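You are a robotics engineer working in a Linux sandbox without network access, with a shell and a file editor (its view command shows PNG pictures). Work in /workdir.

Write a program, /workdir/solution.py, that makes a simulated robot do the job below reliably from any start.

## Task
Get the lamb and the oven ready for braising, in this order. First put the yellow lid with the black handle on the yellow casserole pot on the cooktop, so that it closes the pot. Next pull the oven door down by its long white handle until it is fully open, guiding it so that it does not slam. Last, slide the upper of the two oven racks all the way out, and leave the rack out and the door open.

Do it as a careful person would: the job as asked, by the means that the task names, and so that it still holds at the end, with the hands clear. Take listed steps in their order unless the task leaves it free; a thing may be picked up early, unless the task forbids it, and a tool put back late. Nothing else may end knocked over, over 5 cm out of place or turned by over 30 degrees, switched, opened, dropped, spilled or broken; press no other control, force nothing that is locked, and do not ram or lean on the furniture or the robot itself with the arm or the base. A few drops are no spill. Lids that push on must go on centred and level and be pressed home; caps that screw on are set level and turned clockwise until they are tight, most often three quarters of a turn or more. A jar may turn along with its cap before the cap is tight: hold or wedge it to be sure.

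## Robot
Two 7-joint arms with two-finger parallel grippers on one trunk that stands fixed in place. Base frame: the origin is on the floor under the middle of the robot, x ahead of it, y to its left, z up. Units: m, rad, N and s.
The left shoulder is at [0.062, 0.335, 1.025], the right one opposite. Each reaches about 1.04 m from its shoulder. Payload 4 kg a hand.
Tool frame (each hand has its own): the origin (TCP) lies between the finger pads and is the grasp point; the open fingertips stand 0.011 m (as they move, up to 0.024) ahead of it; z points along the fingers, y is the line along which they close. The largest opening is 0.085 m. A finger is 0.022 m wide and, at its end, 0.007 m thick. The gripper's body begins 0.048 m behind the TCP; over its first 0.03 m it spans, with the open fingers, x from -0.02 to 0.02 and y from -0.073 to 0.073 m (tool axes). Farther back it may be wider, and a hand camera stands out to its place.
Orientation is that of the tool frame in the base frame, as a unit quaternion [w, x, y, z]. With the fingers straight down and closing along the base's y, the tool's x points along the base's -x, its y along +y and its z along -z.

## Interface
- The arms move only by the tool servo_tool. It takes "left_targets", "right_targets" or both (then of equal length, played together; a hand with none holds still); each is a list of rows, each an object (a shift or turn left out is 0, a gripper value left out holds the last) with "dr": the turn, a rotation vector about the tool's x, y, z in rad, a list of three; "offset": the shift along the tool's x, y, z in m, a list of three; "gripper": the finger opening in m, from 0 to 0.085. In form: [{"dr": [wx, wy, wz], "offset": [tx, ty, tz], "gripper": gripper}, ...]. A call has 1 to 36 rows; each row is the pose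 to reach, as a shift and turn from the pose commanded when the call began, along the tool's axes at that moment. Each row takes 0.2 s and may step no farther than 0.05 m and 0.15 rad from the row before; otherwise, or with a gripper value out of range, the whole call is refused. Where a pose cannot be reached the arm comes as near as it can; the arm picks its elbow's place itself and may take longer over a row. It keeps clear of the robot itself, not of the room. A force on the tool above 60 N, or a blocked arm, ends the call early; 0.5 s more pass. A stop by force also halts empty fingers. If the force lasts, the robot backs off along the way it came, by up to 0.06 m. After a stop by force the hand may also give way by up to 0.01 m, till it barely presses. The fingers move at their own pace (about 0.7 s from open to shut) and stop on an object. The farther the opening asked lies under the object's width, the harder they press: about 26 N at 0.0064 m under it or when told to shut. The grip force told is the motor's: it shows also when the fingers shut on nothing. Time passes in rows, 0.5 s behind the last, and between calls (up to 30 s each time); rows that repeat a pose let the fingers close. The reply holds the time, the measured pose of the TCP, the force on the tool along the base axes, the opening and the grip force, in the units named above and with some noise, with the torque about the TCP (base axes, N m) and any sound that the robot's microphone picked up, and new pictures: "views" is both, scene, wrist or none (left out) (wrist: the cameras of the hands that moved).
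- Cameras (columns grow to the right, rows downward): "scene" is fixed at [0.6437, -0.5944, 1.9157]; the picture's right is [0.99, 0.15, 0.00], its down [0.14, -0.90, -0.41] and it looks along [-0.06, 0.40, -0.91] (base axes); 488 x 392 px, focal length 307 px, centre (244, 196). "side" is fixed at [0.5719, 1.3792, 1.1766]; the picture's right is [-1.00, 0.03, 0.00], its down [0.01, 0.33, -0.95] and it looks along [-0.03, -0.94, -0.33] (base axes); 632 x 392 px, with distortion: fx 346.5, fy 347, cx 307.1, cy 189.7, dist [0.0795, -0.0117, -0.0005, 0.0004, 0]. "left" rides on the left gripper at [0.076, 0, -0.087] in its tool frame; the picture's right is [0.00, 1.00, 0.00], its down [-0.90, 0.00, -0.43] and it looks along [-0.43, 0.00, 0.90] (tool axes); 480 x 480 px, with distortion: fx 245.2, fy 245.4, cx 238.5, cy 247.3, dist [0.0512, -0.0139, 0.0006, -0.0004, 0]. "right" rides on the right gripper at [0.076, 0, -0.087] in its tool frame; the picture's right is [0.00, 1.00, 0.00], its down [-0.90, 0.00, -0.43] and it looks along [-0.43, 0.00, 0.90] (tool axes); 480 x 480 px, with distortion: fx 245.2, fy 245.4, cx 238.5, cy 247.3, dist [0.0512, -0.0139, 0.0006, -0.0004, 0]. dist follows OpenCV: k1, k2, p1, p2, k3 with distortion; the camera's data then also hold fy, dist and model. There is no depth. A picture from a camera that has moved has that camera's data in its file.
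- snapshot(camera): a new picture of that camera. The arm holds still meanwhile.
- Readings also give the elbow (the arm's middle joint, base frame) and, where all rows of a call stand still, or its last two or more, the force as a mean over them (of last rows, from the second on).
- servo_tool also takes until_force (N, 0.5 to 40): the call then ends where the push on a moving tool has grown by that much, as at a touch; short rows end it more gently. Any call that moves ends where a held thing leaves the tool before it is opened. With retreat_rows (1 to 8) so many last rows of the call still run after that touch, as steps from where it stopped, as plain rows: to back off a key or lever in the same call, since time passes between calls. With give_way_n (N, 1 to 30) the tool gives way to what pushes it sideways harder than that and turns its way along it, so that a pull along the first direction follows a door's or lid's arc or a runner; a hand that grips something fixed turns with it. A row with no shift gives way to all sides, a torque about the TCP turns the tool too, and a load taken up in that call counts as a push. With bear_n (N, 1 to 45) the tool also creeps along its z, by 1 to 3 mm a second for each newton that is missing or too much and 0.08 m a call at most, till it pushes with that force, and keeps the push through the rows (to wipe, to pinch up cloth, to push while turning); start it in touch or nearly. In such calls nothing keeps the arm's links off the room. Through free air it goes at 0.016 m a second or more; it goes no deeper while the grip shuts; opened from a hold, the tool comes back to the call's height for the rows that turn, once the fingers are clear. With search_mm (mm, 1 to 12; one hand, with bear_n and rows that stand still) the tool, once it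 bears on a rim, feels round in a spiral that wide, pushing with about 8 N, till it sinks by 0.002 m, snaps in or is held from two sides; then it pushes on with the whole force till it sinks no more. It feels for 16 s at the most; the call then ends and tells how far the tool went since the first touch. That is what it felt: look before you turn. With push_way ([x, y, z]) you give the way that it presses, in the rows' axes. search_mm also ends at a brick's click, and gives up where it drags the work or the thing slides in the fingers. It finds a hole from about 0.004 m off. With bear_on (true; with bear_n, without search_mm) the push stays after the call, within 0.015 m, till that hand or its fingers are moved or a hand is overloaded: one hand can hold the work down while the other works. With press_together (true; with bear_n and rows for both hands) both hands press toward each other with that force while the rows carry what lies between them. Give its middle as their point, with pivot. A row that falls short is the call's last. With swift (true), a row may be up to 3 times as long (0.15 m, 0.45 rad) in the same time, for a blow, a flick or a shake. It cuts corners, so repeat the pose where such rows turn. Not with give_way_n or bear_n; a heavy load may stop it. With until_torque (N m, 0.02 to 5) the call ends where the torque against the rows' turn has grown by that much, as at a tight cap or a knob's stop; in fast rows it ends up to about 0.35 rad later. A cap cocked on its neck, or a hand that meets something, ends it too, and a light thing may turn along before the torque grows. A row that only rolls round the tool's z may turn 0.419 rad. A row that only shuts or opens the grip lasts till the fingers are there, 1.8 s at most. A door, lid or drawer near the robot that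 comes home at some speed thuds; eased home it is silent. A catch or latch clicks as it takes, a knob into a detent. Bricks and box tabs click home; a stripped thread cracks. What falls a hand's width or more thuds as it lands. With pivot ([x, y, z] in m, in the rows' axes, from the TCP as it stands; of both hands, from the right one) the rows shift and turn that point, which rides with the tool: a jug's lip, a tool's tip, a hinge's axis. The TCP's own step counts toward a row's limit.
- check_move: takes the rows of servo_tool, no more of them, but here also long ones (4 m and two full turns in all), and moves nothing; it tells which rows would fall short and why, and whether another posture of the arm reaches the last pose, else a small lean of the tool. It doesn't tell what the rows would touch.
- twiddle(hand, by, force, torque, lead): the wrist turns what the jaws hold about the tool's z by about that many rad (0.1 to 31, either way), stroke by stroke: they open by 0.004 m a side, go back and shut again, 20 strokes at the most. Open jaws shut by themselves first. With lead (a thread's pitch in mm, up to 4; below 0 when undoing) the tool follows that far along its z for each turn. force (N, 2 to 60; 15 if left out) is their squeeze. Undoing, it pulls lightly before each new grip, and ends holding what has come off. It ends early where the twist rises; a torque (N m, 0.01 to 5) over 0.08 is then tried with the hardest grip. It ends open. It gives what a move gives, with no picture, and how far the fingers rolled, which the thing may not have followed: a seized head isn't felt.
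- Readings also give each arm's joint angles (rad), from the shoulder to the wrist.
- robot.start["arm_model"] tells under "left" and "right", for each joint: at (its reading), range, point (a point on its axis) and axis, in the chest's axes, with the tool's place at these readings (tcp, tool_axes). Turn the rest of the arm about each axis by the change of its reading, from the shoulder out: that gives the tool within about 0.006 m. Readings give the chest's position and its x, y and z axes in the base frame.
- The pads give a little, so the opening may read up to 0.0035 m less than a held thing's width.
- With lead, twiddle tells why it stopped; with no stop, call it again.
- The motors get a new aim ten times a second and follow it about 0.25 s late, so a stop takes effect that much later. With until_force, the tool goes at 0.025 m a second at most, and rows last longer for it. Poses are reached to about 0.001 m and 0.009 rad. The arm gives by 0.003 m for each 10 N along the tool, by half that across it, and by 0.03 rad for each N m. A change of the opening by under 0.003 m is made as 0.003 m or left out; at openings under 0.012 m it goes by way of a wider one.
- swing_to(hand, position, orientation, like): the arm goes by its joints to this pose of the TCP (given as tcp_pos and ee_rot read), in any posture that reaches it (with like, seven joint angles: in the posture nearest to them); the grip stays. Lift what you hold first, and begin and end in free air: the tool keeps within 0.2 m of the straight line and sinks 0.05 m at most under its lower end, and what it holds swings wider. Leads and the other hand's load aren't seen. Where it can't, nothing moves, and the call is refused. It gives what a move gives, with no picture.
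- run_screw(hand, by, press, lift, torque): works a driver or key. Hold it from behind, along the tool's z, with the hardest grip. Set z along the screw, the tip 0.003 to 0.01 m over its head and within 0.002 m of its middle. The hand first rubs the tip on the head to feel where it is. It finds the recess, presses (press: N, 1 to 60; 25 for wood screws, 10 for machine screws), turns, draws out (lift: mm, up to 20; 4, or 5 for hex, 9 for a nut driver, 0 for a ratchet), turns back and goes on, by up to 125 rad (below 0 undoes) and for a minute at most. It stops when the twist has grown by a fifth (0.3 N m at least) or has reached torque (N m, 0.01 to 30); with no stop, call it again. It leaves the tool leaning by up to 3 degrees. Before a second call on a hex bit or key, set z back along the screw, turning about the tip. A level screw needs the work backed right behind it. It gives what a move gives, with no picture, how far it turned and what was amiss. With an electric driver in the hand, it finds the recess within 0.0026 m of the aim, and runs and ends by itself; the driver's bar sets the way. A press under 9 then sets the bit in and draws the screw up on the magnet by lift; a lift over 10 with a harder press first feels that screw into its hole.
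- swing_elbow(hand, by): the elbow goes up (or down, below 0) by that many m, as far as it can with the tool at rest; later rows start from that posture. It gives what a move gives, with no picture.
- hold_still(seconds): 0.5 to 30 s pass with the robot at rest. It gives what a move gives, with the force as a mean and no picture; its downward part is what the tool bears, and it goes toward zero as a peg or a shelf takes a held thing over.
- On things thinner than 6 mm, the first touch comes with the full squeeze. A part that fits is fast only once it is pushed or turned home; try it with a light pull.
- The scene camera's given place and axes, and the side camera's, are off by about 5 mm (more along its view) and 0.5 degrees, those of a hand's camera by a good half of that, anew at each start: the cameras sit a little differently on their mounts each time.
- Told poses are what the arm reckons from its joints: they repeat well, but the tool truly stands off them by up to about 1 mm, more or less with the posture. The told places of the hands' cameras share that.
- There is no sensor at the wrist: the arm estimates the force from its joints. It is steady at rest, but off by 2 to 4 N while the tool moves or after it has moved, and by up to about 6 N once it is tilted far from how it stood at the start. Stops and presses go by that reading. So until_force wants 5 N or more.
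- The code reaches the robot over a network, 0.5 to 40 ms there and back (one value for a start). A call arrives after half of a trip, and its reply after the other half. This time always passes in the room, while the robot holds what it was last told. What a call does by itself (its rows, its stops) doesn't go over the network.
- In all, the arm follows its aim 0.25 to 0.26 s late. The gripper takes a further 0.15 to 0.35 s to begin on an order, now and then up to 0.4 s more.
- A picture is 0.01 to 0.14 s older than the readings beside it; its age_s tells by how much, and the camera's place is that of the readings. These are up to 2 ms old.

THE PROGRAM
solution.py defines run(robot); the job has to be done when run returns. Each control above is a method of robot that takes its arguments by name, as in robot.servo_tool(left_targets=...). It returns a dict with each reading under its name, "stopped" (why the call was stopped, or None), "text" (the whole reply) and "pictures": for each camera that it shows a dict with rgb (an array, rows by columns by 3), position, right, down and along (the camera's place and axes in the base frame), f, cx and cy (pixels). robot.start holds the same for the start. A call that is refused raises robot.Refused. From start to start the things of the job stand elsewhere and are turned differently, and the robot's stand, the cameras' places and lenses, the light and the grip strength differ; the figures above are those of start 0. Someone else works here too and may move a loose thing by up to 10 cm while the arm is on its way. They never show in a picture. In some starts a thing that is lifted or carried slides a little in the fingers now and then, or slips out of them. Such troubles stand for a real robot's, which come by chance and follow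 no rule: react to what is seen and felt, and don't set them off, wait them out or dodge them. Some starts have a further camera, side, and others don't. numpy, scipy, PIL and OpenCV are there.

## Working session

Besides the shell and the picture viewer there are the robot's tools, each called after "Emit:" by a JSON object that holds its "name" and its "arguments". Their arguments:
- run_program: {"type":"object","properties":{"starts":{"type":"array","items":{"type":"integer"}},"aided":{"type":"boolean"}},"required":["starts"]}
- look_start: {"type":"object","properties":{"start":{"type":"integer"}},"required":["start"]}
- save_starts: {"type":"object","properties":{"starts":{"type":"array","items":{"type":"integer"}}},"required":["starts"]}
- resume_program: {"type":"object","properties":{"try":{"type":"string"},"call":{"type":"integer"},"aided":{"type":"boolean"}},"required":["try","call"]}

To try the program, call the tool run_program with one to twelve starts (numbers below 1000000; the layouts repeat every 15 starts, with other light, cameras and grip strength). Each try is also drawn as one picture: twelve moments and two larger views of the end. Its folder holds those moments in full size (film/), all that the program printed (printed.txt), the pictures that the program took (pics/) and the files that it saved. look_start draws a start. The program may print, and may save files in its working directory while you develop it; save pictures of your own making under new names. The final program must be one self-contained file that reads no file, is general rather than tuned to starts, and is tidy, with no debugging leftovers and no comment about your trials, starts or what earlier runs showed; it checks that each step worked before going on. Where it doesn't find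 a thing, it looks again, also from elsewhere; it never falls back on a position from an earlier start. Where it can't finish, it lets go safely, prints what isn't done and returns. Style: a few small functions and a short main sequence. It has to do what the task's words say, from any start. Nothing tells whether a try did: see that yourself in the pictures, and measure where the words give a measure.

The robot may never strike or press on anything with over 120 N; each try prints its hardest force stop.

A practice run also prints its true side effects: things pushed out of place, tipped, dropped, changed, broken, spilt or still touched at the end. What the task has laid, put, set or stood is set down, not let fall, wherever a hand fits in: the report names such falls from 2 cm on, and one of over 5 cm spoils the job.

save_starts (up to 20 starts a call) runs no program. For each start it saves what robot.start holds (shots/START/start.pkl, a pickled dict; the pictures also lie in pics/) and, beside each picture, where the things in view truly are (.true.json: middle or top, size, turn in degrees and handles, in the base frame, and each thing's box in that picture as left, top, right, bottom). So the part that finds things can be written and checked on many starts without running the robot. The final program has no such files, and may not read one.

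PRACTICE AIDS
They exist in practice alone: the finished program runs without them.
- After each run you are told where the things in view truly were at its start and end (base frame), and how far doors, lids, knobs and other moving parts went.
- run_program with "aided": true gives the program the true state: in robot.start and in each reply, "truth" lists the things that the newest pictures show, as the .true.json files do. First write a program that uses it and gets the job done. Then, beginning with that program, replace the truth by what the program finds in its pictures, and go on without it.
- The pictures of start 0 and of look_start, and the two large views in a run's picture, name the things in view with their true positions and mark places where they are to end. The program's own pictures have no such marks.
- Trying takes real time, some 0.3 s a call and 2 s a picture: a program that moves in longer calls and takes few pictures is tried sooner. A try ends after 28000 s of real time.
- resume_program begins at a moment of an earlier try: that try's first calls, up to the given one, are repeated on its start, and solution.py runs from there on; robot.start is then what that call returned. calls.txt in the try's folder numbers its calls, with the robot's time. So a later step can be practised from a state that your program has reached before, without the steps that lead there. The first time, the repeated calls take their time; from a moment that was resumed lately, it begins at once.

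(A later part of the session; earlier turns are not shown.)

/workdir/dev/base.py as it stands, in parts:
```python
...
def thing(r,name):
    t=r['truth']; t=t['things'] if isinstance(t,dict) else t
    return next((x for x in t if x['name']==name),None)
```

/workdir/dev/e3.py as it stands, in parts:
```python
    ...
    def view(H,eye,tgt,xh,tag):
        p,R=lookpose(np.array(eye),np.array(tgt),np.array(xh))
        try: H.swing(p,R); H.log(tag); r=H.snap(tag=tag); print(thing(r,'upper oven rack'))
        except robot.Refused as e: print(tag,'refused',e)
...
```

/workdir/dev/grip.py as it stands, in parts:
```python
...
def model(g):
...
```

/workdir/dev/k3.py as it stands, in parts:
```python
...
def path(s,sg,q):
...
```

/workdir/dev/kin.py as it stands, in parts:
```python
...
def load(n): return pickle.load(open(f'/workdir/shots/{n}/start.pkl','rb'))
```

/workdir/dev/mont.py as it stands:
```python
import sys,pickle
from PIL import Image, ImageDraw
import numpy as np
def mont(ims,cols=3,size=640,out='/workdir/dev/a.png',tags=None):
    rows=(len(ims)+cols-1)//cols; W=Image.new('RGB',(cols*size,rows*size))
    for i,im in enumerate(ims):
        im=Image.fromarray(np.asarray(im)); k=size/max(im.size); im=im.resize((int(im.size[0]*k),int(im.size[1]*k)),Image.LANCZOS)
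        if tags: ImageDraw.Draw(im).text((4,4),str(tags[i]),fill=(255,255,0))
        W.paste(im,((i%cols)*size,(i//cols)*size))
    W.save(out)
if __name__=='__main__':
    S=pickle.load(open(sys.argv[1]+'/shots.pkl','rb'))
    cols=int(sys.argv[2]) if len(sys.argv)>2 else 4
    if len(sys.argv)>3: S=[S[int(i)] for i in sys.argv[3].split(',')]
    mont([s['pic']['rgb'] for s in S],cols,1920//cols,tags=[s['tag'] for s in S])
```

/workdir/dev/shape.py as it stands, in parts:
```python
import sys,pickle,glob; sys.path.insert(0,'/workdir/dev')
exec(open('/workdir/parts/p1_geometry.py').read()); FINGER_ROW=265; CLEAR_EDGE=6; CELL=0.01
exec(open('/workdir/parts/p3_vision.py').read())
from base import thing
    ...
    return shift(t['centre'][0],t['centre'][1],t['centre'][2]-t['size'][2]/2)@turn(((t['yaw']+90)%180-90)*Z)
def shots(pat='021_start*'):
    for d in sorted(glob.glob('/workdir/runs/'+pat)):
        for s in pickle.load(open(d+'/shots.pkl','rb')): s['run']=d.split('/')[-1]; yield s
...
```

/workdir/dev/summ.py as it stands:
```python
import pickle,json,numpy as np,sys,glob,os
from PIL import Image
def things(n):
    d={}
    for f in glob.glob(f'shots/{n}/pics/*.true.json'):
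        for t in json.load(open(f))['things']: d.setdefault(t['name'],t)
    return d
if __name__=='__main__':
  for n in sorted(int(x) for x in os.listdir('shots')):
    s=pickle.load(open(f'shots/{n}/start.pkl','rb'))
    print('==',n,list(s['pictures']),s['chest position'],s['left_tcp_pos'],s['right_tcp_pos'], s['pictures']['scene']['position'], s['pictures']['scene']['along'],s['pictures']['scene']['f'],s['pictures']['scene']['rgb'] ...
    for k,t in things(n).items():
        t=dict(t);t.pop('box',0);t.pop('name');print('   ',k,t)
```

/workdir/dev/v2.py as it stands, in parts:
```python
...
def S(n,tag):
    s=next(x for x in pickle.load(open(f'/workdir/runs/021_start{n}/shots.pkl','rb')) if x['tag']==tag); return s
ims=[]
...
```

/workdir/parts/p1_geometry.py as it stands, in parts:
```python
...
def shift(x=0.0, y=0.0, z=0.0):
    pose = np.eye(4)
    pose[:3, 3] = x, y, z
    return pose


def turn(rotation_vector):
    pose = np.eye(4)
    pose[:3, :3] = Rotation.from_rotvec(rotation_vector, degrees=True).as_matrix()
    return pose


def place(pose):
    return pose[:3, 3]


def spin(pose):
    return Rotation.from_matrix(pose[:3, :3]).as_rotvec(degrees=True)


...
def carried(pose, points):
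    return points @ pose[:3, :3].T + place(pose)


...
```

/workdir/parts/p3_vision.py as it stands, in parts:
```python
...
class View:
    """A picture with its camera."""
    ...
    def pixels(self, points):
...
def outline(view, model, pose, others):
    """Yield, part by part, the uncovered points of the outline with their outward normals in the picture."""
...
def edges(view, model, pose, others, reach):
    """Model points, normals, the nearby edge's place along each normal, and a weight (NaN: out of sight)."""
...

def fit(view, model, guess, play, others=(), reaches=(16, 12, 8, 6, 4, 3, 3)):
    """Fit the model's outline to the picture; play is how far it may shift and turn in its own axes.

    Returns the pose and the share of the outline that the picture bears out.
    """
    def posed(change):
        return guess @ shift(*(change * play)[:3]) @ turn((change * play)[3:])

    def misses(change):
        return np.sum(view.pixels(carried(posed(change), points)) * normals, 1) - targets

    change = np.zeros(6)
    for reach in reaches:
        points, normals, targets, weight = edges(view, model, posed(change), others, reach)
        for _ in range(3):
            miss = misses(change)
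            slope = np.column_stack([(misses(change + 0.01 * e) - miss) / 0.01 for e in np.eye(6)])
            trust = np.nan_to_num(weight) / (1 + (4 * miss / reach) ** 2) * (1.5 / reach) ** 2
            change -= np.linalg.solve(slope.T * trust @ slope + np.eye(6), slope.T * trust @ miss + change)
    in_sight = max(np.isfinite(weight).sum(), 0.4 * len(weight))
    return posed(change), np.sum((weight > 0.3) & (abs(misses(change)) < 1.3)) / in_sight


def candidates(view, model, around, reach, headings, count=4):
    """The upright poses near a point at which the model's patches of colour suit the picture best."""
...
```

View /workdir/dev/a.png

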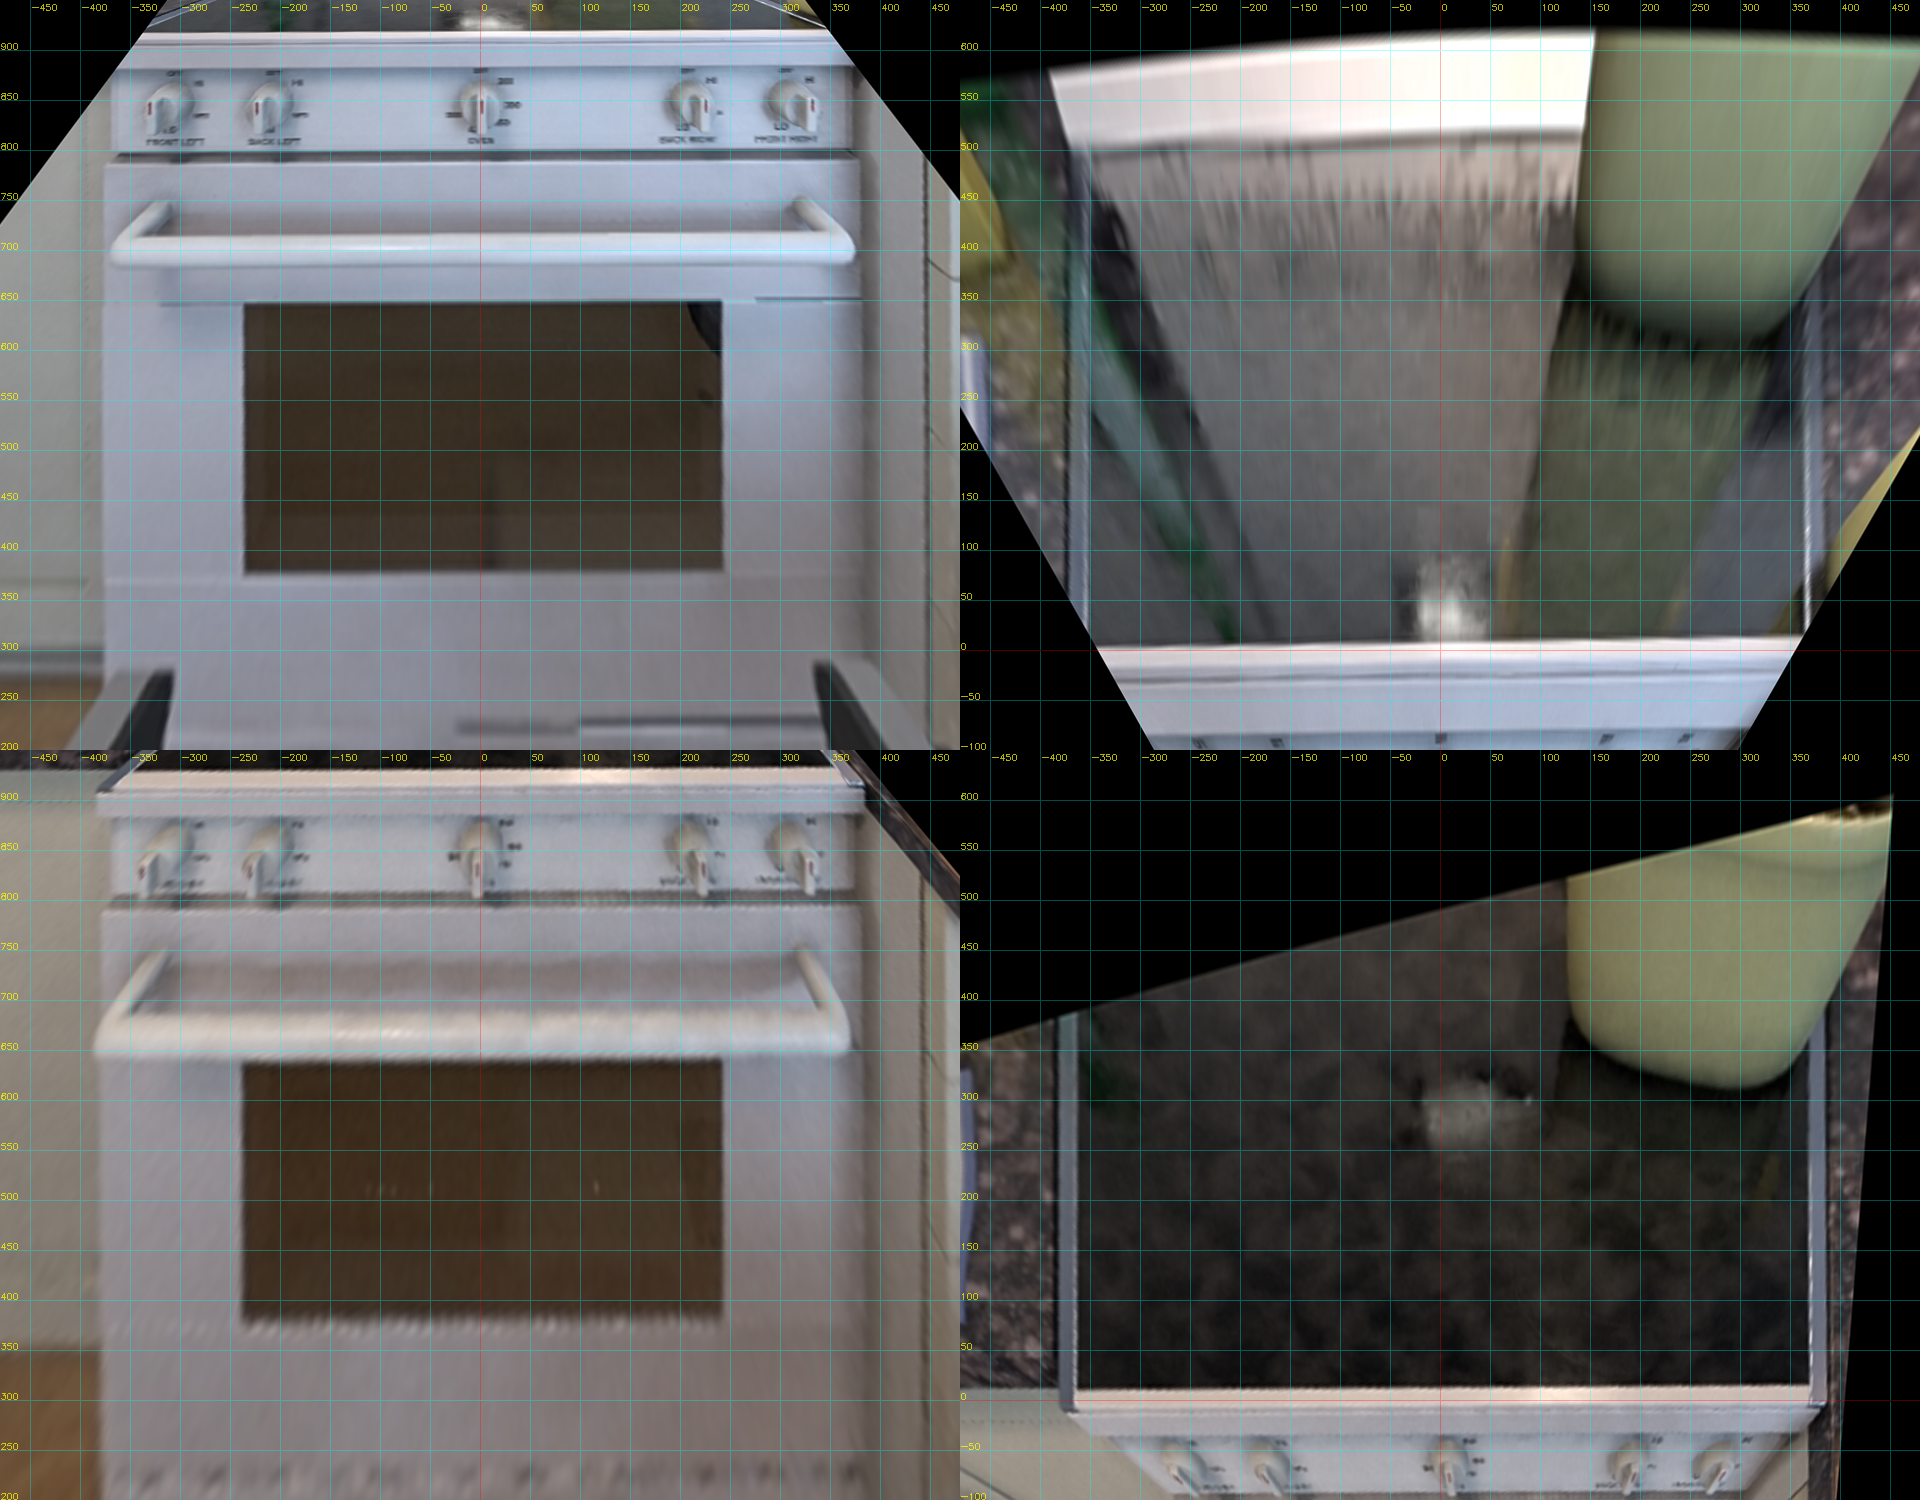

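```bash
cd /workdir; cat > parts/p2_models.py <<'E'

# ---------------------------------------------------------------- what the things look like
# A model has convex parts, each richer in its colour than what lies round it, and patches
# (colour, points that have it, points that lack it) for a first rough search.
# Lid and pot: origin under the middle, x along the handle or the ears.
# Oven: origin on the floor under the middle of the hinge, x along the hinge, y out of the oven.

Part = namedtuple("Part", "colour points")
Model = namedtuple("Model", "parts patches play")

YELLOW, DARK = np.array([0, 1, -1.0]), np.full(3, -1 / 6)
CLEAR_EDGE = 6                      # change of shade per pixel
FINGER_ROW = 265                    # a hand camera sees its own fingers below this row
CELL = 0.01                         # grid of the rough search

WORKTOP = 0.915
STRAP_HEIGHT = 0.068                # middle of the lid's handle
STRAP_WIDTH = 0.022
FLANGE = 0.004                      # how far the lid reaches into the pot
POT_HEIGHT = 0.110
HINGE_HEIGHT = 0.239
HANDLE = np.array([0, 0.056, 0.506])  # the door's bar, from the hinge
HANDLE_WIDTH = 0.023
DOOR_INSIDE = -0.045                # inner face of the door, from the hinge
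DOOR_OPEN = 88
RACK_FRONT = -0.059
RACK_TRAVEL = 0.27


def oval(length, width, height, power=3.15, count=48):
    angle = np.linspace(0, 2 * np.pi, count, endpoint=False)
    x, y = np.cos(angle), np.sin(angle)
    radius = (abs(x) ** power + abs(y) ** power) ** (-1 / power)
    return np.column_stack([length * radius * x, width * radius * y, np.full(count, height)])


def lattice(xs, ys, zs):
    return np.array([(x, y, z) for x in xs for y in ys for z in zs], float)


def lid_model():
    dome = np.vstack([oval(0.142 - inset, 0.104 - inset, z) for inset, z in
                      ((0, 0.004), (0.0008, 0.014), (0.0028, 0.024), (0.013, 0.031), (0.04, 0.035))])
    strands = np.array([oval(0.0787 + out, 0.0344 + out, y, 3.5)[:25, [0, 2, 1]] + 0.033 * Z
                        for y, out, _ in oval(0.0115, 0.0045, 0, count=12)])
    strap = [Part(DARK, strands[:, i:j + 1].reshape(-1, 3)) for i, j in ((0, 5), (5, 8), (8, 16), (16, 19), (19, 24))]
    along = np.linspace(-0.06, 0.06, 7)
    patches = [(YELLOW, oval(0.12, 0.085, 0.025, count=20), oval(0.165, 0.125, 0.015, count=20)),
               (DARK, lattice(along, [0], [STRAP_HEIGHT]), lattice(along, [-0.035, 0.035], [STRAP_HEIGHT]))]
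    return Model([Part(YELLOW, dome), *strap], patches, np.array([0.03, 0.03, 0.02, 8, 8, 15]))


def pot_model():
    wall = np.vstack([oval(*ring, 3.25) for ring in
                      ((0.110, 0.0785, 0), (0.1193, 0.087, 0.012), (0.124, 0.0907, 0.035), (0.1312, 0.096, 0.095))])
    lip = np.vstack([oval(0.1367, 0.101, z, 3.25) for z in (0.0985, 0.109)])
    ear = np.vstack([lattice([x], [-y, y], [0.09, 0.101]) for x, y in ((0.156, 0.0336), (0.13, 0.053))])
    patches = [(YELLOW, np.vstack([oval(0.115, 0.08, 0.02, count=16), oval(0.127, 0.092, 0.08, count=16)]),
                np.vstack([oval(0.18, 0.14, z, count=16) for z in (0, 0.12)]))]
    parts = [Part(YELLOW, points) for points in (wall, lip, ear, ear * (-1, 1, 1))]
    return Model(parts, patches, np.array([0.03, 0.03, 0.004, 0.5, 0.5, 15]))


def oven_model():
    window = lattice([-0.24, 0.24], [0.005], [0.378, 0.647])
    cooktop = lattice([-0.365, 0.365], [-0.009, -0.5], [WORKTOP])
    across = np.linspace(-0.21, 0.21, 7)
    patches = [(DARK, lattice(across, [0.005], [0.42, 0.6]), lattice(across, [0.005], [0.33, 0.72])),
               (DARK, lattice([-0.21, 0.21], [0.005], [0.42, 0.6]), lattice([-0.27, 0.27], [0.005], [0.42, 0.6])),
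               (DARK, lattice(1.5 * across, [-0.03], [WORKTOP]), lattice(1.5 * across, [0.01], [WORKTOP]))]
    return Model([Part(DARK, window), Part(DARK, cooktop)], patches, np.array([0.03, 0.03, 0.004, 0.5, 0.5, 5]))


LID, POT, OVEN = lid_model(), pot_model(), oven_model()

E
python3 - <<'E'
s=open('/workdir/parts/p3_vision.py').read()
s=s.replace('''def fit(view, model, guess, play, others=(), reaches=(16, 12, 8, 6, 4, 3, 3)):
    """Fit the model's outline to the picture; play is how far it may shift and turn in its own axes.

    Returns the pose and the share of the outline that the picture bears out.
    """
''','''def fit(view, model, guess, others=(), play=None, reaches=(16, 12, 8, 6, 4, 3, 3)):
    """Fit the model's outline to the picture; play is how far it may shift and turn in its own axes.

    Returns the pose and the share of the outline that the picture bears out.
    """
    play = model.play if play is None else np.array(play)

''')
s+='''
def search(view, model, around, reach, headings, others=()):
    """The best fit among the candidates: its pose and its share of the outline."""
    fits = [fit(view, model, guess, others) for guess in candidates(view, model, around, reach, headings)]
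    return max(fits, key=lambda result: result[1], default=(None, 0))

'''
open('/workdir/parts/p3_vision.py','w').write(s)
E
cat > dev/T.py <<'E'
import sys,pickle,glob,time,json; sys.path.insert(0,'/workdir/dev')
for f in ('p1_geometry','p2_models','p3_vision'): exec(open(f'/workdir/parts/{f}.py').read())
from base import thing
from mont import mont
np.set_printoptions(precision=1,suppress=True,linewidth=200)
def tpose(t): return shift(t['centre'][0],t['centre'][1],t['centre'][2]-t['size'][2]/2)@turn(((t['yaw']+90)%180-90)*Z)
def opose(d):
    a=-np.array(d['axis']); return shift(d['pivot'][0],d['pivot'][1])@turn(np.degrees(np.arctan2(a[1],a[0]))*Z)
def shots(pat='021_start*'):
    for d in sorted(glob.glob('/workdir/runs/'+pat)):
        for s in pickle.load(open(d+'/shots.pkl','rb')): s['run']=d.split('/')[-1]; yield s
def err(T0,T):
    if T is None: return np.full(6,999.)
    E=inv(T0)@T
    if E[0,0]<0: E=E@turn(180*Z)
    return np.r_[place(E)*1000,spin(E)]
def draw(view,items,scale=2):
    im=cv2.resize(view.picture['rgb'],None,fx=scale,fy=scale,interpolation=cv2.INTER_CUBIC)
    for k,(m,T) in enumerate(items):
        pts,nr,tg,w=edges(view,m,T,items[:k]+items[k+1:],3); px=view.pixels(carried(T,pts)); ms=abs(np.sum(px*nr,1)-tg)
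        for p,ww,e in zip(px,w,ms):
            cv2.circle(im,tuple(np.rint((p+0.5)*scale-0.5).astype(int).tolist()),2,(0,0,255) if np.isnan(ww) else (0,200,0) if ww>0.3 and e<1.3 else (255,0,0),-1)
    return im
E
cat > dev/t1.py <<'E'
exec(open('/workdir/dev/T.py').read())
for s in shots():
    if s['tag']=='survey':
        T0=opose(thing(s,'oven door')); v=View(s['pic'],True); t=time.time()
        c=candidates(v,OVEN,np.array([0.75,0,0]),0.55,np.arange(0,180,4)); t1=time.time()-t
        T,q=search(v,OVEN,np.array([0.75,0,0]),0.55,np.arange(0,180,4)); print(s['run'][4:],'%.2f %.2f'%(t1,time.time()-t-t1),err(T0,c[0])[[0,1,5]],err(T0,T),'%.2f'%q,end=' | ')
    if s['tag']=='front':
        v=View(s['pic'],True); T,q=fit(v,OVEN,T); print(err(T0,T),'%.2f'%q, err(T0@shift(*HANDLE)@shift(z=HINGE_HEIGHT),T@shift(*HANDLE)@shift(z=HINGE_HEIGHT))[:3])
E
python3 dev/t1.py
```

```text
start0 0.09 0.17 [-0.7 -9.2 -1. ] [-1.6 -1.9 -2.6  0.1  0.  -0. ] 0.66 | [-0.9 -6.3  0.3 -0.3  0.   0. ] 0.78 [-0.6 -1.8 -0.1]
start1 0.08 0.18 [-15.6  -2.8  -1. ] [-8.3  2.5 -5.2  0.3  0.1 -0.2] 0.68 | [-6.5  0.6 -1.1  0.3 -0.  -0.2] 0.80 [-6.5 -2.8 -0.8]
start10 0.09 0.18 [-7.8 -2.1 -1. ] [-215.6    9.6    2.4   -0.1    0.1   -0.3] 0.64 | [-222.3   -5.6   -4.8   -0.2   -0.1    0.2] 0.56 [-224.1   -2.5   -5. ]
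start11 0.09 0.18 [ 5.7 -9.9 -1. ] [ 2.6 -0.8 -2.8  0.1  0.  -0.2] 0.68 | [ 4.8 -5.1 -0.2 -0.3 -0.2  0.1] 0.71 [ 1.9 -1.7 -0.5]
start12 0.09 0.18 [ -1.4 -17.   -1. ] [-1.6 -7.1  1.2 -0.1  0.1 -0.2] 0.69 | [-1.4 -5.9  3.2 -0.   0.  -0.2] 0.80 [-0.6 -5.4  3.2]
start3 0.10 0.18 [-21.9  12.   -1. ] [-15.5   6.8  -3.2   0.3   0.2  -0. ] 0.64 | [-11.9   1.3  -1.   -0.    0.4  -0.3] 0.78 [-6.   1.9 -1.1]
start4 0.08 0.18 [-14.8  -9.2  -1. ] [-6.8  1.4 -3.8  0.2  0.1  0.3] 0.66 | [-5.9 -4.  -0.9 -0.3  0.2  0.3] 0.79 [-4.1 -0.6 -1.2]
start5 0.08 0.19 [-21.9  -2.1  -1. ] [-12.4   6.8  -3.7   0.4   0.1   0.1] 0.64 | [-9.6 -2.3  0.7 -0.1  0.2 -0. ] 0.79 [-6.5 -0.7  0.5]
start6 0.09 0.18 [-8.5 -9.9 -1. ] [-5.1  3.5 -0.9  0.4  0.1 -0.4] 0.68 | [-2.6  3.1  0.9  0.4 -0.1 -0.4] 0.79 [-2.9 -1.7  1.2]
start7 0.09 0.17 [-15.6  -2.8  -1. ] [-4.1  5.1 -4.7  0.3  0.1 -0.2] 0.67 | [-3.2  3.7 -3.   0.4 -0.  -0.2] 0.80 [-3.7 -1.6 -2.7]
start8 0.08 0.18 [-8.5 -9.9 -1. ] [-6.2  2.9  1.1  0.3  0.2  0.2] 0.68 | [-6.1  0.1  4.2 -0.2  0.2  0.1] 0.79 [-3.1  2.2  4. ]
start9 0.09 0.17 [-8.5 -9.9 -1. ] [-3.8 -1.5  1.4  0.1  0.1 -0.1] 0.68 | [-3.8 -4.9  5.6 -0.5  0.1  0. ] 0.79 [-1.9  1.3  5.1]
```

```bash
cd /workdir; cat > dev/t2.py <<'E'
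exec(open('/workdir/dev/T.py').read())
ims=[]
for s in shots():
    if s['tag'] in('survey','front') and s['run'][9:] in ('10','3','9'):
        T0=opose(thing(s,'oven door')); v=View(s['pic'],True); T,q=fit(v,OVEN,T0); print(s['run'],q); ims.append(draw(v,[(OVEN,T)])[:600])
from PIL import Image
Image.fromarray(np.vstack([np.hstack(ims[i:i+2]) for i in (0,2,4)])).save('/workdir/dev/a.png')
E
python3 dev/t2.py
```

```text
021_start10 0.5723684210526315
021_start10 0.7888888888888889
021_start3 0.6410256410256411
021_start3 0.7821229050279329
021_start9 0.6848484848484848
021_start9 0.7865168539325843
```

View /workdir/dev/a.png

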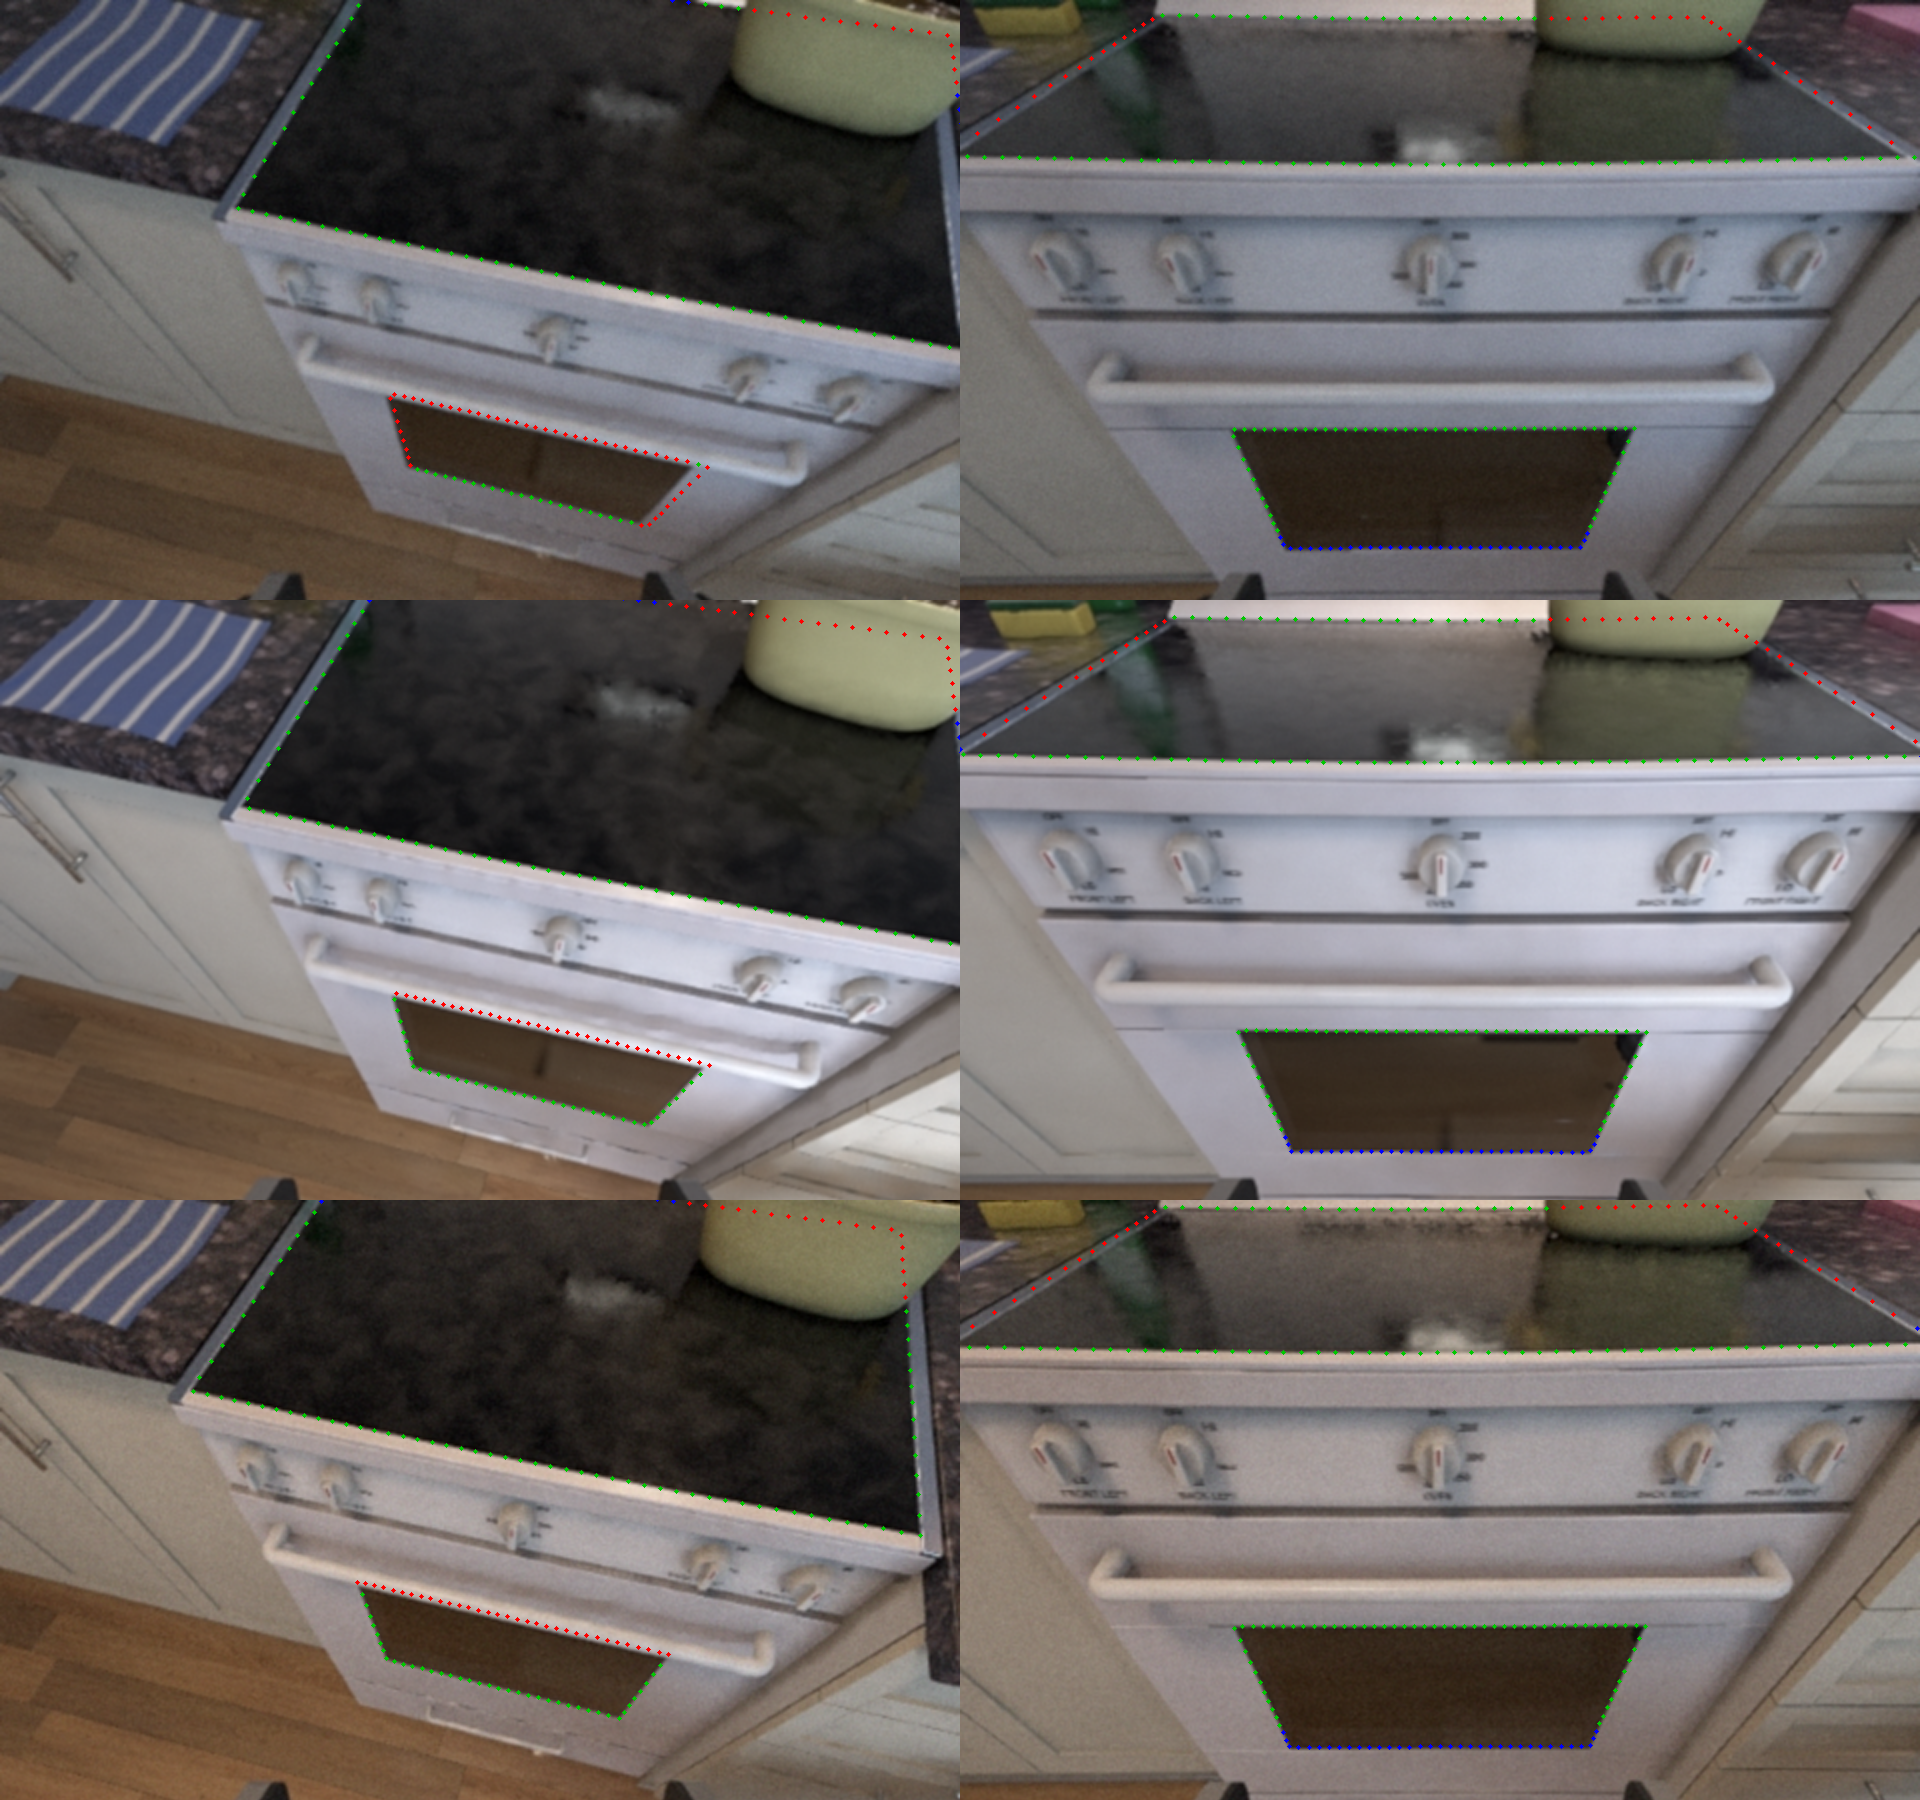

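```bash
cd /workdir; cat > dev/t1.py <<'E'
exec(open('/workdir/dev/T.py').read())
S=[s for s in shots() if s['tag'] in('survey','front')]
W=OVEN.parts[0]
var={'cur':OVEN,'win':OVEN._replace(parts=[W]),'gap':OVEN._replace(parts=[W,Part(DARK,lattice([-.37,.37],[0.003],[0.791,0.799]))])}
for k,M in var.items():
  for tag in ('survey','front'):
    E=[];Q=[];Q2=[]
    for s in S:
        if s['tag']!=tag: continue
        T0=opose(thing(s,'oven door')); v=View(s['pic'],True)
        c=candidates(v,M,np.array([0.75,0,0]),0.55,np.arange(0,180,4)); T,q=fit(v,M,c[0]); Q.append(q); Q2.append(max(fit(v,M,x)[1] for x in c[1:] if norm(place(x)-place(T0))>0.1))
        H=shift(*HANDLE)@shift(z=HINGE_HEIGHT); E.append(err(T0@H,T@H))
    E=np.array(E); print(k,tag,E.mean(0),E.std(0),'n',E[:,1],'q %.2f-%.2f wrong %.2f'%(min(Q),max(Q),max(Q2)))
E
python3 dev/t1.py
cat > dev/t3.py <<'E'
exec(open('/workdir/dev/T.py').read())
from summ import things
out=[]
for n in range(75):
    s=pickle.load(open(f'/workdir/shots/{n}/start.pkl','rb')); th=things(n); v=View(s['pictures']['scene'],False); row=[]
    for M,nm in ((LID,'casserole lid'),(POT,'casserole pot')):
        t=time.time(); c=candidates(v,M,np.array([0.6,-0.3,WORKTOP]),0.5,np.arange(0,180,10)); F=[fit(v,M,x,reaches=(6,4,3,3)) for x in c]
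        T0=tpose(th[nm]) if nm in th else None
        good=[i for i,(T,q) in enumerate(F) if T0 is not None and norm(err(T0,T)[:2])<25 and abs(err(T0,T)[5])<10]
        bad=max([q for i,(T,q) in enumerate(F) if i not in good],default=0)
        row.append((good[0] if good else -1 if T0 is not None else -2,F[good[0]][1] if good else 0,bad))
    out.append(row)
out=np.array(out); np.set_printoptions(precision=2)
for k in (0,1): print('rank',out[:,k,0].astype(int)); print('q',out[:,k,1]); print('bad',out[:,k,2].max(),out[:,k,2].mean())
E
python3 dev/t3.py
```

```text
cur survey [-4.7 -0.5 -1.8  0.2  0.1 -0.1] [4.3 3.1 2.2 0.2 0.1 0.2] n [-3.4 -1.4  7.2 -1.9 -6.   2.4 -0.9  1.2 -1.2  0.7 -0.6 -2.5] q 0.57-0.69 wrong 0.64
rank [0 0 0 0 0 0 0 0 0 0 0 0 0 0 0 0 0 0 0 0 0 0 0 0 0 0 0 0 0 0 0 0 0 0 0 0 0 0 0 0 0 0 0 0 0 0 0 0 0 0 0 0 0 0 0 0 0 0 0 0 0 0 0 0 0 0 0 0 0 0 0 0 0 0 0]
q [0.97 0.9  0.97 0.97 0.99 0.93 0.93 1.   0.88 0.98 1.   1.   1.   1.   0.99 0.99 0.99 0.95 0.99 1.   0.81 0.95 0.99 0.93 1.   0.99 0.99 1.   0.99 1.   0.99 0.97 0.96 0.99 0.99 0.98 0.93 0.99 0.97
 1.   0.97 0.98 0.98 0.97 0.96 0.99 0.96 0.96 1.   0.99 0.89 0.97 1.   0.92 1.   0.99 0.99 0.99 0.97 0.97 0.98 0.94 0.99 1.   0.85 0.91 0.91 0.99 0.98 0.91 0.99 1.   0.98 1.   0.99]
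bad 0.5106382978723404 0.3202547509034945
rank [-1 -1 -1 -1 -1 -1 -1 -1 -1 -1 -1 -1 -1 -1 -1 -1 -1 -1 -1 -1 -1  3 -1 -1 -1 -1 -1 -1 -1 -1  3 -1 -1 -1 -1 -1  3 -1 -1 -1 -1  3  3 -1 -1  2 -1 -1 -1 -1  1 -1 -1 -1 -1 -1 -1 -1  2 -1 -1 -1 -1 -1  2  3
  3 -1 -1 -1 -1 -1 -1 -1 -1]
q [0.   0.   0.   0.   0.   0.   0.   0.   0.   0.   0.   0.   0.   0.   0.   0.   0.   0.   0.   0.   0.   0.99 0.   0.   0.   0.   0.   0.   0.   0.   0.96 0.   0.   0.   0.   0.   0.92 0.   0.
 0.   0.   0.71 0.54 0.   0.   0.97 0.   0.   0.   0.   0.7  0.   0.   0.   0.   0.   0.   0.   0.91 0.   0.   0.   0.   0.   0.81 0.71 0.8  0.   0.   0.   0.   0.   0.   0.   0.  ]
bad 0.5588235294117647 0.3895125727867485Traceback (most recent call last):
  File "/workdir/dev/t1.py", line 11, in <module>
    c=candidates(v,M,np.array([0.75,0,0]),0.55,np.arange(0,180,4)); T,q=fit(v,M,c[0]); Q.append(q); Q2.append(max(fit(v,M,x)[1] for x in c[1:] if norm(place(x)-place(T0))>0.1))
                                                                                                              ~~~^^^^^^^^^^^^^^^^^^^^^^^^^^^^^^^^^^^^^^^^^^^^^^^^^^^^^^^^^^^^^^
ValueError: max() iterable argument is empty
```

```bash
cd /workdir; sed -i 's/Q2.append(max(fit(v,M,x)\[1\] for x in c\[1:\] if norm(place(x)-place(T0))>0.1))/Q2.append(max([fit(v,M,x)[1] for x in c[1:] if norm(place(x)-place(T0))>0.1],default=0))/' dev/t1.py; python3 dev/t1.py
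cat > dev/t4.py <<'E'
exec(open('/workdir/dev/T.py').read())
R={}
for s in shots():
    tag=s['tag']
    for M,nm,tags,ar,re in ((POT,'casserole pot',('obs','tilt7','lift2','survey'),None,0.35),(LID,'casserole lid',('over0.2','over0.08','staged'),np.array([0.55,-0.4,WORKTOP]),0.35)):
        t=thing(s,nm)
        if tag in tags and t:
            T0=tpose(t); v=View(s['pic'],True); a=np.array([0.95,-0.2,WORKTOP]) if ar is None else ar
            t0=time.time(); T,q=search(v,M,a,re,np.arange(0,180,10)); e=err(T0,T)
            R.setdefault((nm,tag),[]).append(np.r_[e,q,time.time()-t0,int(s['run'][9:])])
for k,v in R.items():
    v=np.array(v); ok=norm(v[:,:3],axis=1)<20; print(k,'ok',ok.sum(),'/',len(v),v[ok,:6].mean(0),v[ok,:6].std(0),'q %.2f..%.2f t %.2f'%(v[ok,6].min(),v[ok,6].max(),v[:,7].mean()) if ok.any() else '',[(int(r[8]),round(r[6],2)) for r in v[~ok]])
E
python3 dev/t4.py
```

```text
cur survey [-4.7 -0.5 -1.8  0.2  0.1 -0.1] [4.3 3.1 2.2 0.2 0.1 0.2] n [-3.4 -1.4  7.2 -1.9 -6.   2.4 -0.9  1.2 -1.2  0.7 -0.6 -2.5] q 0.57-0.69 wrong 0.64
cur front [-3.  -0.7  0.4 -0.2  0.   0. ] [2.9 2.2 2.7 0.2 0.2 0.2] n [-1.6 -2.5 -3.2 -0.6 -5.7  1.9 -0.3 -0.6  0.2  1.1  2.1  1.1] q 0.78-0.80 wrong 0.68
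win survey [-3.1  5.3 -3.2 -0.6  0.  -0.1] [5.2 3.7 0.6 0.1 0.  0.2] n [ 2.3  7.6 10.6  3.9 -3.   9.7  5.6  8.1  4.   8.4  3.9  2.3] q 0.86-1.00 wrong 0.63
win front [-2.9 -0.7  0.9  0.   0.  -0. ] [3.4 1.9 2.1 0.  0.  0.2] n [-2.1 -0.9 -3.  -1.2 -4.8  2.2  0.  -0.4  0.5  1.8  1.4 -1.4] q 1.00-1.00 wrong 0.74
gap survey [-3.4  2.1 -0.7 -0.1  0.  -0. ] [4.6 3.2 0.9 0.1 0.  0.2] n [-0.4  3.5  6.2  1.1 -5.1  6.   2.7  5.1  1.5  5.3  1.2 -1.2] q 0.54-0.70 wrong 0.48
gap front [-2.9 -0.8 -0.4 -0.2  0.  -0. ] [3.4 2.  2.4 0.1 0.1 0.2] n [-2.2 -1.  -3.3 -1.4 -5.   2.2 -0.1 -0.5  0.4  1.6  1.3 -1.3] q 0.67-0.98 wrong 0.75
('casserole pot', 'survey') ok 7 / 12 [-4.4 -6.1  0.7  0.  -0.   1.1] [2.7 6.9 0.6 0.  0.  1.1] q 0.54..0.96 t 0.13 [(0, np.float64(0.38)), (10, np.float64(0.27)), (3, np.float64(0.5)), (4, np.float64(0.26)), (5, np.float64(0.29))]
('casserole pot', 'obs') ok 12 / 12 [-1.6  1.8  1.8 -0.2  0.  -0.2] [2.9 2.  2.5 0.1 0.1 0.5] q 0.72..0.91 t 0.14 []
('casserole lid', 'over0.2') ok 12 / 12 [-1.3  2.   1.   0.1  0.  -0.1] [2.1 1.9 2.6 0.2 0.4 0.2] q 0.86..0.98 t 0.17 []
('casserole lid', 'over0.08') ok 12 / 12 [-1.7  2.6  1.1  0.   0.4 -0.1] [2.3 1.8 2.7 0.2 0.4 0.2] q 0.82..0.96 t 0.18 []
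('casserole lid', 'staged') ok 11 / 12 [-1.4  2.8  1.1  0.   1.1 -0.2] [2.  1.8 2.7 0.4 1.5 0.4] q 0.67..0.96 t 0.18 [(11, np.float64(0.12))]
('casserole pot', 'tilt7') ok 7 / 12 [-1.   0.3 -1.1 -0.   0.2 -5.4] [1.5 3.2 3.1 0.1 0.1 6.8] q 0.27..0.96 t 0.14 [(11, np.float64(0.18)), (12, np.float64(0.27)), (6, np.float64(0.2)), (8, np.float64(0.3)), (9, np.float64(0.25))]
('casserole pot', 'lift2') ok 1 / 12 [ 1.3  2.7 -1.2 -0.   0.1  0.2] [0. 0. 0. 0. 0. 0.] q 0.88..0.88 t 0.15 [(0, np.float64(0.44)), (1, np.float64(0.42)), (10, np.float64(0.37)), (12, np.float64(0.34)), (3, np.float64(0.37)), (4, np.float64(0.28)), (5, np.float64(0.35)), (6, np.float64(0.35)), (7, np.float64(0.35)), (8, np.float64(0.36)), (9, np.float64(0.44))]
```

```bash
cd /workdir; python3 - <<'E'
s=open('/workdir/parts/p2_models.py').read()
s=s.replace("    cooktop = lattice([-0.365, 0.365], [-0.009, -0.5], [WORKTOP])\n","").replace("[Part(DARK, window), Part(DARK, cooktop)]","[Part(DARK, window)]")
open('/workdir/parts/p2_models.py','w').write(s)
E
cat > dev/t5.py <<'E'
exec(open('/workdir/dev/T.py').read())
R={}; rng=np.random.default_rng(0)
def noisy(T,s=0.005): return T@shift(*rng.normal(0,s,3)*[1,1,.5])@turn(rng.normal(0,1,1)*Z)
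def S2():
    yield from shots(); yield from shots('023*')
for s in S2():
    tag=s['tag']; l=thing(s,'casserole lid'); p=thing(s,'casserole pot')
    if tag in ('tilt7','lift2','hover','Lhover','slid','Lback','back','tw','lay') and l and p and l['tilt']<3:
        L0,P0=tpose(l),tpose(p); v=View(s['pic'],True); t=time.time()
        Lg=noisy(L0); P,qp=fit(v,POT,noisy(P0),[(LID,Lg)]); L,ql=fit(v,LID,Lg,[(POT,P)],play=(0.01,0.01,0.01,1,3,2)); P,qp=fit(v,POT,P,[(LID,L)],reaches=(4,3))
        E0=inv(P0)@L0; E=inv(P)@L
        R.setdefault(tag,[]).append(np.r_[(place(E)-place(E0))*1000,spin(inv(E0)@E),ql,qp,time.time()-t,place(E)*1000])
for k,v in R.items():
    v=np.array(v); print(k,len(v),'mean',v[:,:6].mean(0),'std',v[:,:6].std(0),'max',abs(v[:,:6]).max(0),'ql %.2f qp %.2f t %.2f'%(v[:,6].min(),v[:,7].min(),v[:,8].mean()))
print(np.array(R['Lback'])[:,9:].T)
E
python3 dev/t5.py
```

```text
tilt7 12 mean [-1.4 -2.5 -0.8  0.1 -0.3  0.4] std [1.8 2.  0.9 0.2 0.4 0.8] max [3.1 4.7 2.1 0.4 0.8 2.4] ql 0.18 qp 0.00 t 0.09
lift2 10 mean [-2.7  0.  -0.6  0.1 -1.4 -0.3] std [1.1 2.  1.6 0.1 0.7 0.3] max [4.4 3.3 3.  0.2 2.3 0.7] ql 0.58 qp 0.87 t 0.09
hover 9 mean [-0.   0.9  0.7  0.2 -1.  -0.4] std [1.2 0.6 0.9 0.2 0.7 0.3] max [1.8 1.8 1.5 0.5 1.9 0.8] ql 0.51 qp 0.98 t 0.09
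Lhover 9 mean [ 0.3 -0.9  1.5 -0.4 -0.5  0. ] std [0.9 1.7 1.1 0.2 0.6 0.7] max [1.7 4.9 3.1 0.7 1.3 1. ] ql 0.69 qp 0.64 t 0.09
slid 16 mean [-0.5 -1.9  2.  -0.5  0.5  0.2] std [0.6 1.5 0.8 0.2 0.7 0.9] max [1.5 4.1 3.7 1.  1.8 1.8] ql 0.52 qp 0.82 t 0.08
back 11 mean [-8.1 -0.8  0.7  0.1 -0.6 -0.3] std [10.9  6.2  3.7  0.2  0.6  0.9] max [26.  10.3  7.5  0.4  1.7  1.6] ql 0.98 qp 0.00 t 0.08
Lback 11 mean [-0.4 -1.4  2.1 -0.5  0.5 -0. ] std [0.5 1.1 0.8 0.2 0.6 0.9] max [1.2 3.  3.2 0.7 1.6 1.7] ql 0.64 qp 0.73 t 0.08
lay 1 mean [-0.5 -2.3  1.  -0.8 -0.7  0.3] std [0. 0. 0. 0. 0. 0.] max [0.5 2.3 1.  0.8 0.7 0.3] ql 0.65 qp 0.86 t 0.08
tw 2 mean [ 0.6 -3.8  1.6 -0.3  0.3  0.3] std [0.1 0.1 0.1 0.  0.1 0.7] max [0.7 3.8 1.7 0.3 0.5 1. ] ql 0.49 qp 0.95 t 0.08
[[-15.1  -1.4 -15.4  -0.1 -13.8  -1.4  -0.  -10.8   0.5   0.5   0.8]
 [ -1.1  -1.1   0.   -0.7  -2.8  -3.8  -1.6  -0.1  -2.1  -4.3  -3.3]
 [110.1 107.6 110.9 108.9 109.2 106.6 108.2 111.2 108.7 107.2 108.2]]
```

```bash
cd /workdir; python3 - <<'E'
import pickle,sys
sys.path.insert(0,'dev')
from mont import mont
S=[s for s in pickle.load(open('runs/017_start0/shots.pkl','rb')) if s['cam']=='left']
print([s['tag'] for s in S])
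S=[s for s in S if s['tag'] in ('v1','v2','v3','v4','off','end')]
mont([s['pic']['rgb'] for s in S],3,640,tags=[s['tag'] for s in S])
from base import thing
print([t for t in S[1]['truth']['things']] if isinstance(S[1]['truth'],dict) else S[1]['truth'])
E
```

```text
['over', 'up', 'v1', 'v2', 'v3', 'v4', 'at', 'off', 'end']
[{'name': 'casserole lid', 'centre': [0.435, -0.354, 0.952], 'size': [0.284, 0.208, 0.074], 'yaw': 27.0, 'tilt': 0, 'foot_top_z': [0.915, 0.988], 'handles': [[0.435, -0.354, 0.983]]}, {'name': 'casserole pot', 'centre': [0.922, -0.38, 0.97], 'size': [0.313, 0.202, 0.11], 'yaw': -150.0, 'tilt': 0, 'foot_top_z': [0.915, 1.025], 'handles': [[1.05, -0.306, 1.012], [0.795, -0.453, 1.012]]}, {'name': 'oven door', 'centre': [0.628, 0.262, 0.263], 'handles': [[0.464, 0.426, 0.201]], 'moves': 'turns', 'axis': [-0.71, -0.71, 0.0], 'pivot': [0.824, 0.067, 0.239], 'now': 88.0, 'shut_open': [0.0, 88.0]}, {'name': 'upper oven rack', 'centre': [1.031, -0.14, 0.596], 'handles': [[0.866, 0.025, 0.597]], 'moves': 'slides', 'axis': [-0.71, 0.71, 0.0], 'now': 0.0, 'shut_open': [0.0, 0.27]}, {'name': 'oven dial', 'centre': [0.816, 0.075, 0.848], 'handles': [[0.815, 0.076, 0.848]], 'moves': 'turns', 'axis': [0.71, -0.71, 0.0], 'pivot': [0.825, 0.066, 0.848], 'now': 0.0, 'shut_open': [0.0, 240.0]}, {'name': 'back right burner knob', 'centre': [0.667, -0.073, 0.848], 'handles': [[0.666, -0.072, 0.848]], 'moves': 'turns', 'axis': [0.71, -0.71, 0.0], 'pivot': [0.677, -0.083, 0.848], 'now': 0.0, 'shut_open': [0.0, 190.0]}, {'name': 'front right burner knob', 'centre': [0.597, -0.144, 0.848], 'handles': [[0.595, -0.143, 0.848]], 'moves': 'turns', 'axis': [0.71, -0.71, 0.0], 'pivot': [0.606, -0.153, 0.848], 'now': 0.0, 'shut_open': [0.0, 190.0]}, {'name': 'back left burner knob',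 'centre': [0.964, 0.224, 0.848], 'handles': [[0.963, 0.225, 0.848]], 'moves': 'turns', 'axis': [0.71, -0.71, 0.0], 'pivot': [0.974, 0.214, 0.848], 'now': 0.0, 'shut_open': [0.0, 190.0]}]
```

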